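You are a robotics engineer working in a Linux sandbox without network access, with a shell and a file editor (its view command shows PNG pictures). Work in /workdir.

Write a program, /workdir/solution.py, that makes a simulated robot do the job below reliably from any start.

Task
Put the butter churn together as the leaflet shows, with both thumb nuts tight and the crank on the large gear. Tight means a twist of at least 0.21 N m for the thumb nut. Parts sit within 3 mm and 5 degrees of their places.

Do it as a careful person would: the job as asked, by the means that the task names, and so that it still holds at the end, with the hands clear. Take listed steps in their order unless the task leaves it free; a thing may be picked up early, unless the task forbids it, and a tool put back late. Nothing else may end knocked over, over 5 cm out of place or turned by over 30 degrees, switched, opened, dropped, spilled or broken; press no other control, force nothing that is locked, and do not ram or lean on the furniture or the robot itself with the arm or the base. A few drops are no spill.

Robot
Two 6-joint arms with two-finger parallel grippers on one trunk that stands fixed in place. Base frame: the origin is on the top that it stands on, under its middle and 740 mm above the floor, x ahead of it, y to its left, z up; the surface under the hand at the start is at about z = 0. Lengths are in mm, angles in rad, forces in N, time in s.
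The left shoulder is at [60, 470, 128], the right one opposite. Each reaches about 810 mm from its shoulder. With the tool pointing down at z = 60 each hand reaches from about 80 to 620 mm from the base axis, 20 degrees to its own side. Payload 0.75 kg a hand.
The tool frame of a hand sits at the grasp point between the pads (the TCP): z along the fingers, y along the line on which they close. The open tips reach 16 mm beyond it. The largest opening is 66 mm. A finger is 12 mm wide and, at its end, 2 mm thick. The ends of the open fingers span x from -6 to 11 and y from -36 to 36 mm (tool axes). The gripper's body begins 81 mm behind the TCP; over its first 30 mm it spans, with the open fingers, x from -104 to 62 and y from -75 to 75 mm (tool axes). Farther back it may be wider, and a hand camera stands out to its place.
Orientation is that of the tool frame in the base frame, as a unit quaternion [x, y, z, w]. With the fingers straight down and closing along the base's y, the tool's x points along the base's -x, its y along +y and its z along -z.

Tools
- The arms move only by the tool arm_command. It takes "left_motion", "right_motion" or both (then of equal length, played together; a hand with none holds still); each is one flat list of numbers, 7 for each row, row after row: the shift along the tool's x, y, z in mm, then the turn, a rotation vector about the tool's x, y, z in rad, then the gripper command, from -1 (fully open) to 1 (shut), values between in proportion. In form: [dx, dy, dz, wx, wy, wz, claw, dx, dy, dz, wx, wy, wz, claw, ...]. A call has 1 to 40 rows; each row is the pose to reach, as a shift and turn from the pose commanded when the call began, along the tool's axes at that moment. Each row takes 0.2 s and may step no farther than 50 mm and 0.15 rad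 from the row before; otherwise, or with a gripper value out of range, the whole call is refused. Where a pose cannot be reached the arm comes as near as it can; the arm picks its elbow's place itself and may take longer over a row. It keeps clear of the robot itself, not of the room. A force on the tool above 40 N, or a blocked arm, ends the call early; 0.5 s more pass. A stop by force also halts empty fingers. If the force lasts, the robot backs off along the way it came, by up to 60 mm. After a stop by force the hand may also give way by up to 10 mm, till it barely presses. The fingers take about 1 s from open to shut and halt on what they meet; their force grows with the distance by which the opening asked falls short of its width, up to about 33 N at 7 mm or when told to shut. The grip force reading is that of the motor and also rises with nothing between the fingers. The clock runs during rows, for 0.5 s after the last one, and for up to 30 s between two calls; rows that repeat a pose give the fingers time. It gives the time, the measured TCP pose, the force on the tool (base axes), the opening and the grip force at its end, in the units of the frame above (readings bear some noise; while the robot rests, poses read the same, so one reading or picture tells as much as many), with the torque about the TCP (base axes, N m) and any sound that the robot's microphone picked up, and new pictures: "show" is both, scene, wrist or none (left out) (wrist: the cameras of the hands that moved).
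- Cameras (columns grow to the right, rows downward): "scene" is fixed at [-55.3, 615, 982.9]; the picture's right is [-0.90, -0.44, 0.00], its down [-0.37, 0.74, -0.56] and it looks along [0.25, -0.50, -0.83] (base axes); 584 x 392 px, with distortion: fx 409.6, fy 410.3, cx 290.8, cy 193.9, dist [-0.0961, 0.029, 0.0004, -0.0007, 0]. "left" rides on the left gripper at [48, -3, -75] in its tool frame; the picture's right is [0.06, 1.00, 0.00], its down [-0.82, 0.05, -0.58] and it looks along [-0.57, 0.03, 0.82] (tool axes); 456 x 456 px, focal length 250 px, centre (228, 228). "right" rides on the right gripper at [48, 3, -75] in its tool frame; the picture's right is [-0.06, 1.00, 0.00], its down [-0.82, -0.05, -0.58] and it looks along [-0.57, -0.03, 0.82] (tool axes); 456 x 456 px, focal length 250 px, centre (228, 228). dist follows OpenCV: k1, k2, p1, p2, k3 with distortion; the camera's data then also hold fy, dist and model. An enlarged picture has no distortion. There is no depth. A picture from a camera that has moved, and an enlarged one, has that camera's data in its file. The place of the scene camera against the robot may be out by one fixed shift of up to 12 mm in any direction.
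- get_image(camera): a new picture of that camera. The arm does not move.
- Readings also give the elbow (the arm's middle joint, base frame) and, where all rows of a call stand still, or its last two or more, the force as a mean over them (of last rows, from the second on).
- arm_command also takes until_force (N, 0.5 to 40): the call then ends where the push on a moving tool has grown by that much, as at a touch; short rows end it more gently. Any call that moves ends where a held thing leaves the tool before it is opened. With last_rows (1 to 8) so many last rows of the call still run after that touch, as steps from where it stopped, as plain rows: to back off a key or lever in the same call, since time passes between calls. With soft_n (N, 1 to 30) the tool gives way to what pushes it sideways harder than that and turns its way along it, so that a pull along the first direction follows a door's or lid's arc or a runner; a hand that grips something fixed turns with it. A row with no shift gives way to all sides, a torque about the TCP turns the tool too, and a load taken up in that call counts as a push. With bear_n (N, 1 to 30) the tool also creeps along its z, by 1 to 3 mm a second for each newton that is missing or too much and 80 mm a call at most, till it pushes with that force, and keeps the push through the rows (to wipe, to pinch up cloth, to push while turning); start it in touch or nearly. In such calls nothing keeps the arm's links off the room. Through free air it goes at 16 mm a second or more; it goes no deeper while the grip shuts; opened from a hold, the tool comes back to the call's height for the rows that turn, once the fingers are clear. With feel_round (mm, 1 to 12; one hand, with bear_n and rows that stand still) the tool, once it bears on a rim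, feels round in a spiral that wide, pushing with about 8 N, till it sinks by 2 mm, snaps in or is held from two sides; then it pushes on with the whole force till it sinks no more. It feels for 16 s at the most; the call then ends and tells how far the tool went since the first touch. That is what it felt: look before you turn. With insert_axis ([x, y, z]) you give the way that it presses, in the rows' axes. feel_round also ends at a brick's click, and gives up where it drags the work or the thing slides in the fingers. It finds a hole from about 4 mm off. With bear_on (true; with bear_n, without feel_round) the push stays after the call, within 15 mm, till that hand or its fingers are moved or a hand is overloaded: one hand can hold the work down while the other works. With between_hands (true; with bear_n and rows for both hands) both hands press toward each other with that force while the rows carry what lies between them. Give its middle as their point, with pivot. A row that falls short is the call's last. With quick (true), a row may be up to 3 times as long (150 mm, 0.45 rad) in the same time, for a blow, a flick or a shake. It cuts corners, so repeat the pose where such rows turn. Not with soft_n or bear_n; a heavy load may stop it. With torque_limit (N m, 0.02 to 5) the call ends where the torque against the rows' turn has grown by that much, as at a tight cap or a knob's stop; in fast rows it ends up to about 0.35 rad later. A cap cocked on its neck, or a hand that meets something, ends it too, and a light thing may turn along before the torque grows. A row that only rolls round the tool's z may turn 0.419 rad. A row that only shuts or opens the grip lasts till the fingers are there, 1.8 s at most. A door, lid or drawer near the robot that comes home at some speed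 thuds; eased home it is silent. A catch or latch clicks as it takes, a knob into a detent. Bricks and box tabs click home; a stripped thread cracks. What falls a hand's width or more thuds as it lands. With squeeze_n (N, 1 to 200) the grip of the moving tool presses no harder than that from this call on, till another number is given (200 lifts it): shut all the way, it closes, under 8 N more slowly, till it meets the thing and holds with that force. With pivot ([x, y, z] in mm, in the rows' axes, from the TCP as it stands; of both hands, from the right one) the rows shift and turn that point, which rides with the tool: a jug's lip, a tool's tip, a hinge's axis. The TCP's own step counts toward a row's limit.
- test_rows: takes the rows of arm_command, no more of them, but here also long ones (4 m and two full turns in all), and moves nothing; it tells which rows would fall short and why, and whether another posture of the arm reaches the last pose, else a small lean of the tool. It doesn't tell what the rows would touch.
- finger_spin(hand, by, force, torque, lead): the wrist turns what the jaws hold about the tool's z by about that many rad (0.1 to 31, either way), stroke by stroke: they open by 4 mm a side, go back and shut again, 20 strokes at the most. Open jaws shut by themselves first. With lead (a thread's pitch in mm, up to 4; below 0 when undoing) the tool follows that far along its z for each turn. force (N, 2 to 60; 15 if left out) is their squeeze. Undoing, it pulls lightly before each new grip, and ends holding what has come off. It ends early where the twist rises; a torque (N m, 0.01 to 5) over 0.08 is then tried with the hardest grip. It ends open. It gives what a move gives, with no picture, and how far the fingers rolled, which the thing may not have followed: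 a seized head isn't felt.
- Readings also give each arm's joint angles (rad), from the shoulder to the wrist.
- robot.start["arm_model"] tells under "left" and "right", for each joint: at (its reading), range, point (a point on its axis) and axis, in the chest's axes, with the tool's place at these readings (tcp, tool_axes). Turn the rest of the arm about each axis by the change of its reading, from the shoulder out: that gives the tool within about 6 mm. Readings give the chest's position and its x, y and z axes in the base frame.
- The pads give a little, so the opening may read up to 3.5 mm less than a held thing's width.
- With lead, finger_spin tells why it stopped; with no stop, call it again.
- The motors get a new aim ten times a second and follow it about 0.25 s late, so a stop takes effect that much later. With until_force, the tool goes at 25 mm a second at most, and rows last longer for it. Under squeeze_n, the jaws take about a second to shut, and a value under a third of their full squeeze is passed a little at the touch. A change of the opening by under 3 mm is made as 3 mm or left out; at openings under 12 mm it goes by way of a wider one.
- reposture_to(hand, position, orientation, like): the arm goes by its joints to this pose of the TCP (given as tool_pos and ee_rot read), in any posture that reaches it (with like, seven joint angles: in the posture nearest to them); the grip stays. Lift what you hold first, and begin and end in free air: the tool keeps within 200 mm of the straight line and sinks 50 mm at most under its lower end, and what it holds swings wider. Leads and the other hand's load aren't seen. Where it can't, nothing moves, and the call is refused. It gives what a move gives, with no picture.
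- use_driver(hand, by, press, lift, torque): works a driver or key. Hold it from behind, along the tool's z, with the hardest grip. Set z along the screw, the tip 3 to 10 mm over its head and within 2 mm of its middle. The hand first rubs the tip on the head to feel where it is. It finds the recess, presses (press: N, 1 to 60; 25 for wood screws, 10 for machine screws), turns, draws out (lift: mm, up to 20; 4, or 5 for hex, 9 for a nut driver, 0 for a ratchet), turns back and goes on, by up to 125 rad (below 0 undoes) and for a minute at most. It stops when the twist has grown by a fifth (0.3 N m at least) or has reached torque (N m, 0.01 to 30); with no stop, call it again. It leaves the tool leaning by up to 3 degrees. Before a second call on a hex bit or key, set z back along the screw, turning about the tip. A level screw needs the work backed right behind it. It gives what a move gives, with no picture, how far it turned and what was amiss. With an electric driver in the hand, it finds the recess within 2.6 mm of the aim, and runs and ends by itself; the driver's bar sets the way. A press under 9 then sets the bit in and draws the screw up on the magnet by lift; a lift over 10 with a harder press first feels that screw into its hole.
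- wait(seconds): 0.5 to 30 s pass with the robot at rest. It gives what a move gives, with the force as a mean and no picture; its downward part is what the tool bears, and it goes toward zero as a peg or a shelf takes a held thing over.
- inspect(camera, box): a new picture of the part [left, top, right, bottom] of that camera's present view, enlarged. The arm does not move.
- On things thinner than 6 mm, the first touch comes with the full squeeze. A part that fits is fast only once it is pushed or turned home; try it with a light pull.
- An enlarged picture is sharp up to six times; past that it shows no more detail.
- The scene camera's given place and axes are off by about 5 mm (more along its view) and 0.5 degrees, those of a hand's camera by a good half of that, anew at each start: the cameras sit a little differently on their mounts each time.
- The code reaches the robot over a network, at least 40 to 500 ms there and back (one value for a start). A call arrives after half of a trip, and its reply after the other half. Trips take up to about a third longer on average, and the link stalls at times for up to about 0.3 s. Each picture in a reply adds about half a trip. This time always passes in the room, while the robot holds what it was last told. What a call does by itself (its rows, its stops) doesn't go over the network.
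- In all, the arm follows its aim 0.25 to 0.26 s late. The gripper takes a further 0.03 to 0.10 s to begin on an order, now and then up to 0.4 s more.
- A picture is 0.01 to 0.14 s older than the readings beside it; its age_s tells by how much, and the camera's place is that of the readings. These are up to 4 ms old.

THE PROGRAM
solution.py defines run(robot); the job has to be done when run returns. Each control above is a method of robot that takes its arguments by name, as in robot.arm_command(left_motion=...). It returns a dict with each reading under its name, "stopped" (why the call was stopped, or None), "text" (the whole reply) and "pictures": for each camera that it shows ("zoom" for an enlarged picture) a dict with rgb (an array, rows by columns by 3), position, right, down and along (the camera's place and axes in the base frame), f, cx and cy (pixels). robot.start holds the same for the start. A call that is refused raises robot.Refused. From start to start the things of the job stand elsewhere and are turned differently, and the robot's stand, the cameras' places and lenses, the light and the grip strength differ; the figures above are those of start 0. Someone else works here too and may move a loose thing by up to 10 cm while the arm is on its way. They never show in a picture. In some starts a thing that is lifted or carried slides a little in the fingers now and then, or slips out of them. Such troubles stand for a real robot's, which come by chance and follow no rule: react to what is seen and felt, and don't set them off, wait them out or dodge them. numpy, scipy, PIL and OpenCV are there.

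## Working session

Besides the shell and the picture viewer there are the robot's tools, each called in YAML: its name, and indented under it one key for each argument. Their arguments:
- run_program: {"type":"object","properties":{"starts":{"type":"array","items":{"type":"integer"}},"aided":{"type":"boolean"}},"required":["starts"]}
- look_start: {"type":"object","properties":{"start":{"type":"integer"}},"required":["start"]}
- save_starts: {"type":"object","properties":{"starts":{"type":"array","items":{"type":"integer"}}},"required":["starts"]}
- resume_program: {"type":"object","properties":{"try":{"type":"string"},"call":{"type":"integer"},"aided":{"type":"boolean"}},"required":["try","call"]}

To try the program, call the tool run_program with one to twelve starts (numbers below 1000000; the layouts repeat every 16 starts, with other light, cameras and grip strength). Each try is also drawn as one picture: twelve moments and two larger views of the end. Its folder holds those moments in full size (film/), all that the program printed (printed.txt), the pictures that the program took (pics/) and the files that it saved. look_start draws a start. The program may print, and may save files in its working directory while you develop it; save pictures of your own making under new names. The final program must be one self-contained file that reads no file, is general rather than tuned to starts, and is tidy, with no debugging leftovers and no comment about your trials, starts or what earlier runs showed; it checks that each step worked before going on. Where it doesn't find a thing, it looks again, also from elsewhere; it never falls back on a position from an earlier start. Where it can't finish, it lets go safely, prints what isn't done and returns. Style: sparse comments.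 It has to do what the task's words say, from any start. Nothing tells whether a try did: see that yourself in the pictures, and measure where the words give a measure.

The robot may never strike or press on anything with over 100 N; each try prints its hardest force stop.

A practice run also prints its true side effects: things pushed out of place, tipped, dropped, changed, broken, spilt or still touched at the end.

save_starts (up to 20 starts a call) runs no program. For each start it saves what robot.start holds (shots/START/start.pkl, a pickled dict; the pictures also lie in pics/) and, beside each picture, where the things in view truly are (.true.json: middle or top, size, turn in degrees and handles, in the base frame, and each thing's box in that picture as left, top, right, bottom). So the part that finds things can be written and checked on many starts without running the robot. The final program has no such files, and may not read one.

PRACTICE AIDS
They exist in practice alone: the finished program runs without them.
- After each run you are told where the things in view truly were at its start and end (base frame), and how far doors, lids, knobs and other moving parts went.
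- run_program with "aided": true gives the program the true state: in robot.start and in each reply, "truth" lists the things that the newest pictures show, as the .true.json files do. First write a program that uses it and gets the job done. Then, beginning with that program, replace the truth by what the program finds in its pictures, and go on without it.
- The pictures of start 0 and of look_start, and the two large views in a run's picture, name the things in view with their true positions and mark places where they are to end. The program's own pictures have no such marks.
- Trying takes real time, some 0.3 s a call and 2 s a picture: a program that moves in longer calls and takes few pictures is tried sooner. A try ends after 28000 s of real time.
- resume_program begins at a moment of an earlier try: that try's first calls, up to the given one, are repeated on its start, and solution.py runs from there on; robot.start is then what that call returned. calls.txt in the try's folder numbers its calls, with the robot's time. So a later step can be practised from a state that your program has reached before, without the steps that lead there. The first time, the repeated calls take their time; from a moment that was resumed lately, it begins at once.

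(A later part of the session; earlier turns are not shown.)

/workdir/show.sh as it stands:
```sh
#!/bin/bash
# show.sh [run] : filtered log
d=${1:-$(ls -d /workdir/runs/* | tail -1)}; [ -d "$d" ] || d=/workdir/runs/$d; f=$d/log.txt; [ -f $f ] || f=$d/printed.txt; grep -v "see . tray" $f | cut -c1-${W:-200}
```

View /workdir/runs/022_start17/ov0039.jpg

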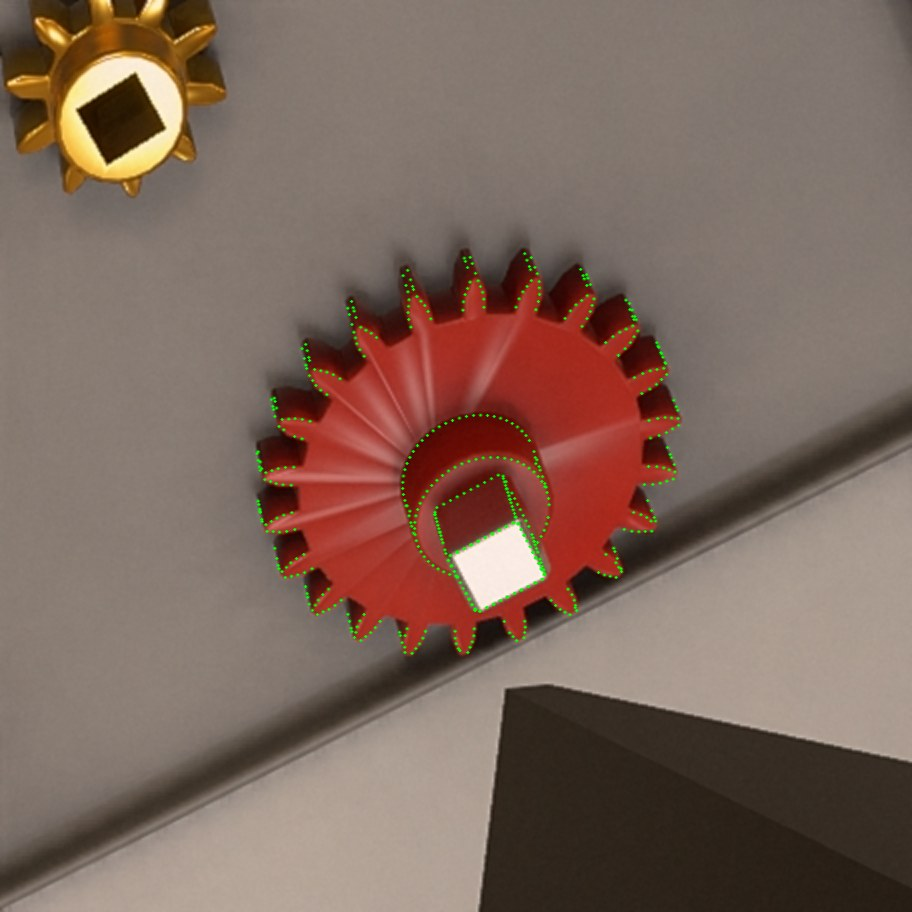

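```bash
cd /workdir && W=170 ./show.sh 018_start0 | grep -v "see r" | cut -c1-150 | tail -62; tail -25 runs/018_start0/printed.txt | cut -c1-250 | tail -5
```

```text
nut (-85.4 0.2 154.2 | 0.2 0.3 yaw 143.0) lid (-0.8 0.0 129.6 | -0.1 -0.0 yaw 0.3) stand (303.0 25.7 0.2 | -0.0 0.0 yaw 6.8) [([302.0, 25.0, 82.0], 7.
   rolled to 2.616 cmd 2.62 torque [-0.17, 0.1, 0.02] F [2.2, 10.4, 6.7] w 25.9 17.8 334.6
   rolled to -2.614 cmd -2.62 torque [0.02, -0.06, 0.04] F [-0.8, -2.6, -1.2] w 37.8 0.1 340.3
  [] 236 (218.5 16.0 175.4 | -0.0 0.1 yaw -29.2) w 37.8 gf 0.1 F [5.8, 13.4, 3.2] sag [  0. -23.  -5.   1.  -1.   2.] held None
nut (-85.3 0.2 153.8 | 0.2 0.2 yaw 143.4) lid (-0.8 0.0 129.6 | -0.1 -0.0 yaw 0.3) stand (301.0 25.6 0.2 | -0.0 0.0 yaw 6.3) [([300.0, 26.0, 82.0], 6.
   rolled to 2.609 cmd 2.62 torque [0.02, 0.07, 0.06] F [1.3, 5.1, 0.8] w 25.2 19.6 349.2
   rolled to -2.615 cmd -2.62 torque [-0.07, -0.02, -0.01] F [2.1, 6.6, 0.8] w 38.1 0.1 354.8
  [] 242 (215.4 16.4 174.4 | -0.0 -0.1 yaw -91.6) w 38.1 gf 0.1 F [-3.1, -8.2, -2.0] sag [ -0. -22.  -6.   1.  -1.   1.] held None
nut (-85.1 0.2 153.3 | 0.1 0.1 yaw 157.2) lid (-0.8 -0.0 129.6 | -0.1 -0.1 yaw 0.3) stand (299.2 24.5 0.2 | -0.0 0.0 yaw 6.8) [([299.0, 24.0, 82.0], 7
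   rolled to 2.609 cmd 2.62 torque [0.03, -0.03, 0.04] F [0.1, 2.7, 0.0] w 25.5 18.5 365.9
   rolled to -2.616 cmd -2.62 torque [-0.03, -0.05, -0.01] F [-0.8, -0.8, 0.6] w 37.8 0.0 370.7
  [] 248 (214.5 14.8 174.2 | -0.0 -0.0 yaw -156.4) w 37.8 gf 0.1 F [5.3, 13.5, 2.7] sag [ -0. -23.  -6.   1.  -1.   2.] held None
nut (-84.9 0.3 152.7 | -0.1 0.2 yaw 158.3) lid (-0.8 -0.0 129.6 | -0.1 -0.1 yaw 0.3) stand (297.3 25.2 0.2 | -0.0 0.0 yaw 5.7) [([297.0, 26.0, 82.0], 
   rolled to 2.609 cmd 2.62 torque [-0.16, -0.05, 0.06] F [3.0, 7.7, -0.4] w 26.9 18.2 380.2
   rolled to -2.612 cmd -2.62 torque [0.18, -0.1, -0.01] F [0.9, 1.1, -2.7] w 38.1 0.0 385.8
  [] 255 (212.1 16.8 174.5 | -0.0 0.1 yaw -18.2) w 38.1 gf 0.1 F [-3.4, -9.5, -3.4] sag [ -0. -20.  -9.   1.  -1.   2.] held None
nut (-84.9 0.3 152.7 | -0.1 0.2 yaw 158.3) lid (-0.8 -0.0 129.7 | -0.1 -0.1 yaw 0.3) stand (296.7 24.6 0.2 | -0.0 0.0 yaw 6.3) [([296.0, 25.0, 82.0], 
   rolled to 2.612 cmd 2.62 torque [-0.04, 0.02, 0.03] F [-0.8, 0.2, 0.2] w 25.2 19.4 395.9
   rolled to -2.615 cmd -2.62 torque [0.13, 0.03, 0.0] F [-1.9, -6.7, -3.0] w 38.1 0.2 400.7
  [] 261 (212.0 15.8 173.6 | -0.1 0.2 yaw -0.0) w 38.1 gf 0.0 F [3.5, 13.5, 3.1] sag [ -0. -19. -10.  -0.   1.   2.] held None
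nut (-84.9 0.3 152.7 | -0.1 0.2 yaw 158.3) lid (-0.8 -0.0 129.6 | -0.1 -0.1 yaw 0.3) stand (295.5 25.5 0.1 | -0.0 0.0 yaw 5.5) [([295.0, 26.0, 82.0], 
   rolled to 2.611 cmd 2.62 torque [-0.02, 0.01, 0.05] F [-1.2, -0.7, -0.9] w 26.9 17.7 409.8
   rolled to -2.613 cmd -2.62 torque [0.02, 0.0, 0.01] F [0.6, 1.9, -1.6] w 38.1 0.0 414.8
  [] 267 (210.8 17.1 174.0 | 0.0 -0.1 yaw 3.1) w 38.1 gf 0.0 F [-3.7, -10.3, -4.0] sag [ -0. -19. -11.   0.   1.   2.] held None
nut (-84.9 0.3 152.7 | -0.1 0.2 yaw 158.3) lid (-0.8 -0.0 129.7 | -0.1 -0.1 yaw 0.2) stand (294.5 24.7 0.1 | -0.0 0.0 yaw 6.2) [([294.0, 25.0, 82.0], 
  !! STOP 270 stopped in row 13 (right hand): the torque grew by the amount asked; the commanded pose is now the measured one
  >> 270 arm_command stopped in row 13 (right hand): the torque grew by the amount asked; the commanded pose is now the measured one
   rolled to -0.317 cmd 2.62 torque [0.0, 0.03, -0.14] F [-1.4, -3.4, -2.3] w 25.2 17.4 423.5
== CHECKPOINT snug call 270
nut (-84.9 0.3 152.6 | -0.0 0.2 yaw 158.3) lid (-0.8 -0.0 129.6 | -0.1 -0.1 yaw 0.3) stand (292.7 26.7 0.2 | -0.0 0.0 yaw 4.5) [([292.0, 28.0, 82.0], 
   rolled to -0.313 cmd -0.26732925704682037 torque [-0.14, 0.06, 0.21] F [2.0, 4.7, 4.1] w 24.8 32.2 426.3
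   rolled to -0.27 cmd -0.21732925704682038 torque [0.03, 0.01, 0.25] F [0.1, -2.0, 0.7] w 24.8 32.6 427.5
   rolled to -0.224 cmd -0.1673292570468204 torque [-0.21, -0.02, 0.31] F [2.0, 5.4, 4.3] w 24.8 32.0 428.6
   rolled to -0.181 cmd -0.11732925704682039 torque [-0.13, -0.02, 0.35] F [0.6, -0.5, 1.7] w 24.8 32.0 429.9
nut (-84.9 0.3 152.6 | -0.0 0.2 yaw 158.3) lid (-0.8 -0.0 129.6 | -0.1 -0.1 yaw 0.2) stand (292.4 26.9 0.2 | -0.0 0.0 yaw 4.2) [([292.0, 28.0, 82.0], 
   rolled to -0.137 cmd -0.06732925704682038 torque [-0.21, -0.05, 0.4] F [1.8, 3.9, 3.5] w 24.8 32.6 431.5
   rolled to -0.09 cmd -0.01732925704682038 torque [-0.23, -0.06, 0.42] F [1.9, 5.8, 3.3] w 24.8 32.9 432.7
   rolled to -0.037 cmd 0.03267074295317962 torque [0.2, -0.04, 0.4] F [-1.8, -6.0, -6.5] w 24.8 32.7 433.9
   rolled to 0.004 cmd 0.08267074295317962 torque [-0.08, -0.03, 0.47] F [3.0, 5.1, 5.4] w 25.2 32.7 435.1
nut (-84.9 0.3 152.6 | -0.0 0.2 yaw 158.3) lid (-0.8 -0.0 129.5 | -0.1 -0.1 yaw 0.2) stand (292.3 27.2 0.2 | -0.0 0.0 yaw 4.5) [([292.0, 28.0, 82.0], 
   rolled to 0.059 cmd 0.13267074295317963 torque [-0.05, -0.08, 0.45] F [0.2, -1.6, 0.8] w 25.2 33.1 436.6
   rolled to 0.108 cmd 0.18267074295317964 torque [-0.17, 0.16, 0.46] F [2.4, 6.3, 8.7] w 25.5 33.0 437.8
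   rolled to 0.195 cmd 0.23267074295317963 torque [0.21, 0.21, 0.06] F [-0.2, 4.1, 0.5] w 24.8 32.5 439.0
   rolled to 0.257 cmd 0.2826707429531796 torque [0.06, 0.06, -0.01] F [-3.5, -7.6, -2.8] w 23.4 26.8 440.2
nut (-84.9 0.3 152.6 | -0.0 0.2 yaw 158.3) lid (-0.8 -0.1 129.5 | -0.1 -0.1 yaw 0.2) stand (292.0 27.9 0.2 | -0.0 0.0 yaw 3.9) [([292.0, 29.0, 82.0], 
   rolled to 0.311 cmd 0.3326707429531796 torque [0.1, 0.03, 0.03] F [-4.3, -10.0, -4.4] w 22.8 31.7 442.3
   rolled to 0.352 cmd 0.3826707429531796 torque [-0.26, 0.01, 0.04] F [-1.9, -3.2, 4.6] w 22.0 29.2 443.6
   rolled to 0.397 cmd 0.4326707429531796 torque [-0.17, 0.16, 0.1] F [-1.1, 1.0, 4.0] w 21.7 28.1 444.8
   rolled to 0.445 cmd 0.4826707429531796 torque [0.04, -0.06, 0.13] F [-4.4, -9.5, -3.3] w 21.3 26.2 446.0
nut (-84.9 0.3 152.6 | -0.0 0.2 yaw 158.3) lid (-0.8 -0.1 129.5 | -0.1 -0.1 yaw 0.2) stand (291.9 29.0 0.2 | -0.0 0.0 yaw 3.3) [([291.0, 30.0, 82.0], 
   rolled to 0.488 cmd 0.5326707429531796 torque [0.08, -0.1, 0.15] F [-7.0, -14.4, -5.8] w 21.0 32.3 447.5
   rolled to 0.539 cmd 0.5826707429531797 torque [-0.3, 0.15, 0.16] F [-1.6, -3.7, 3.9] w 19.9 29.2 448.8
  !! STOP 295 stopped in row 1 (right hand): the held thing left the tool; the commanded pose is now the measured one
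  >> 295 arm_command stopped in row 1 (right hand): the held thing left the tool; the commanded pose is now the measured one
   rolled to 0.569 cmd 0.6326707429531797 torque [0.08, 0.03, 0.03] F [1.3, -0.8, 1.2] w 0.0 25.4 449.9
   rolled to 0.616 cmd 0.6188932291595912 torque [-0.05, 0.02, 0.01] F [-0.5, -1.3, -0.6] w 0.0 26.3 451.1
nut (-84.9 0.3 152.6 | -0.0 0.2 yaw 158.3) lid (-0.8 -0.1 129.5 | -0.1 -0.1 yaw 0.2) stand (291.8 32.3 0.1 | -0.0 0.0 yaw 1.0) [([291.0, 34.0, 82.0], 
   rolled to 0.665 cmd 0.6688932291595913 torque [-0.05, -0.05, 0.01] F [-1.1, -2.0, -0.1] w 0.0 25.4 452.6
   rolled to 0.71 cmd 0.7188932291595913 torque [-0.15, 0.02, 0.02] F [1.4, 5.4, 2.5] w 0.0 26.4 453.8
   rolled to 0.76 cmd 0.7688932291595914 torque [-0.16, 0.02, 0.01] F [1.3, 5.6, 2.6] w 0.0 25.7 454.9
   rolled to 0.811 cmd 0.8188932291595914 torque [-0.17, 0.0, -0.01] F [2.0, 5.9, 2.7] w 0.0 25.7 456.1
nut (-84.9 0.3 152.6 | -0.1 0.2 yaw 158.3) lid (-0.8 -0.1 129.6 | -0.1 -0.1 yaw 0.2) stand (291.4 32.9 0.1 | -0.0 0.0 yaw 0.7) [([291.0, 34.0, 82.0], 
   rolled to 0.76 cmd 0.7688932291595914 torque [-0.16, 0.02, 0.01] F [1.3, 5.6, 2.6] w 0.0 25.7 454.9
   rolled to 0.811 cmd 0.8188932291595914 torque [-0.17, 0.0, -0.01] F [2.0, 5.9, 2.7] w 0.0 25.7 456.1
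    302 see r lid f435 n80 q0.89 m0.59 [-0.56  0.72  0.02] [-0.03 -0.   -0.32]
    302 see r stand f435 n207 q0.87 m0.52 [ 0.2  -0.37 -0.12] [-0.15 -0.05  0.05]
nut (-84.9 0.3 152.6 | -0.1 0.2 yaw 158.3) lid (-0.8 -0.1 129.6 | -0.1 -0.1 yaw 0.2) stand (291.4 32.9 0.1 | -0.0 0.0 yaw 0.7) [([291.0, 34.0, 82.0], 1.0), ([206.0, 33.0, 155.0], 95.0)]
```

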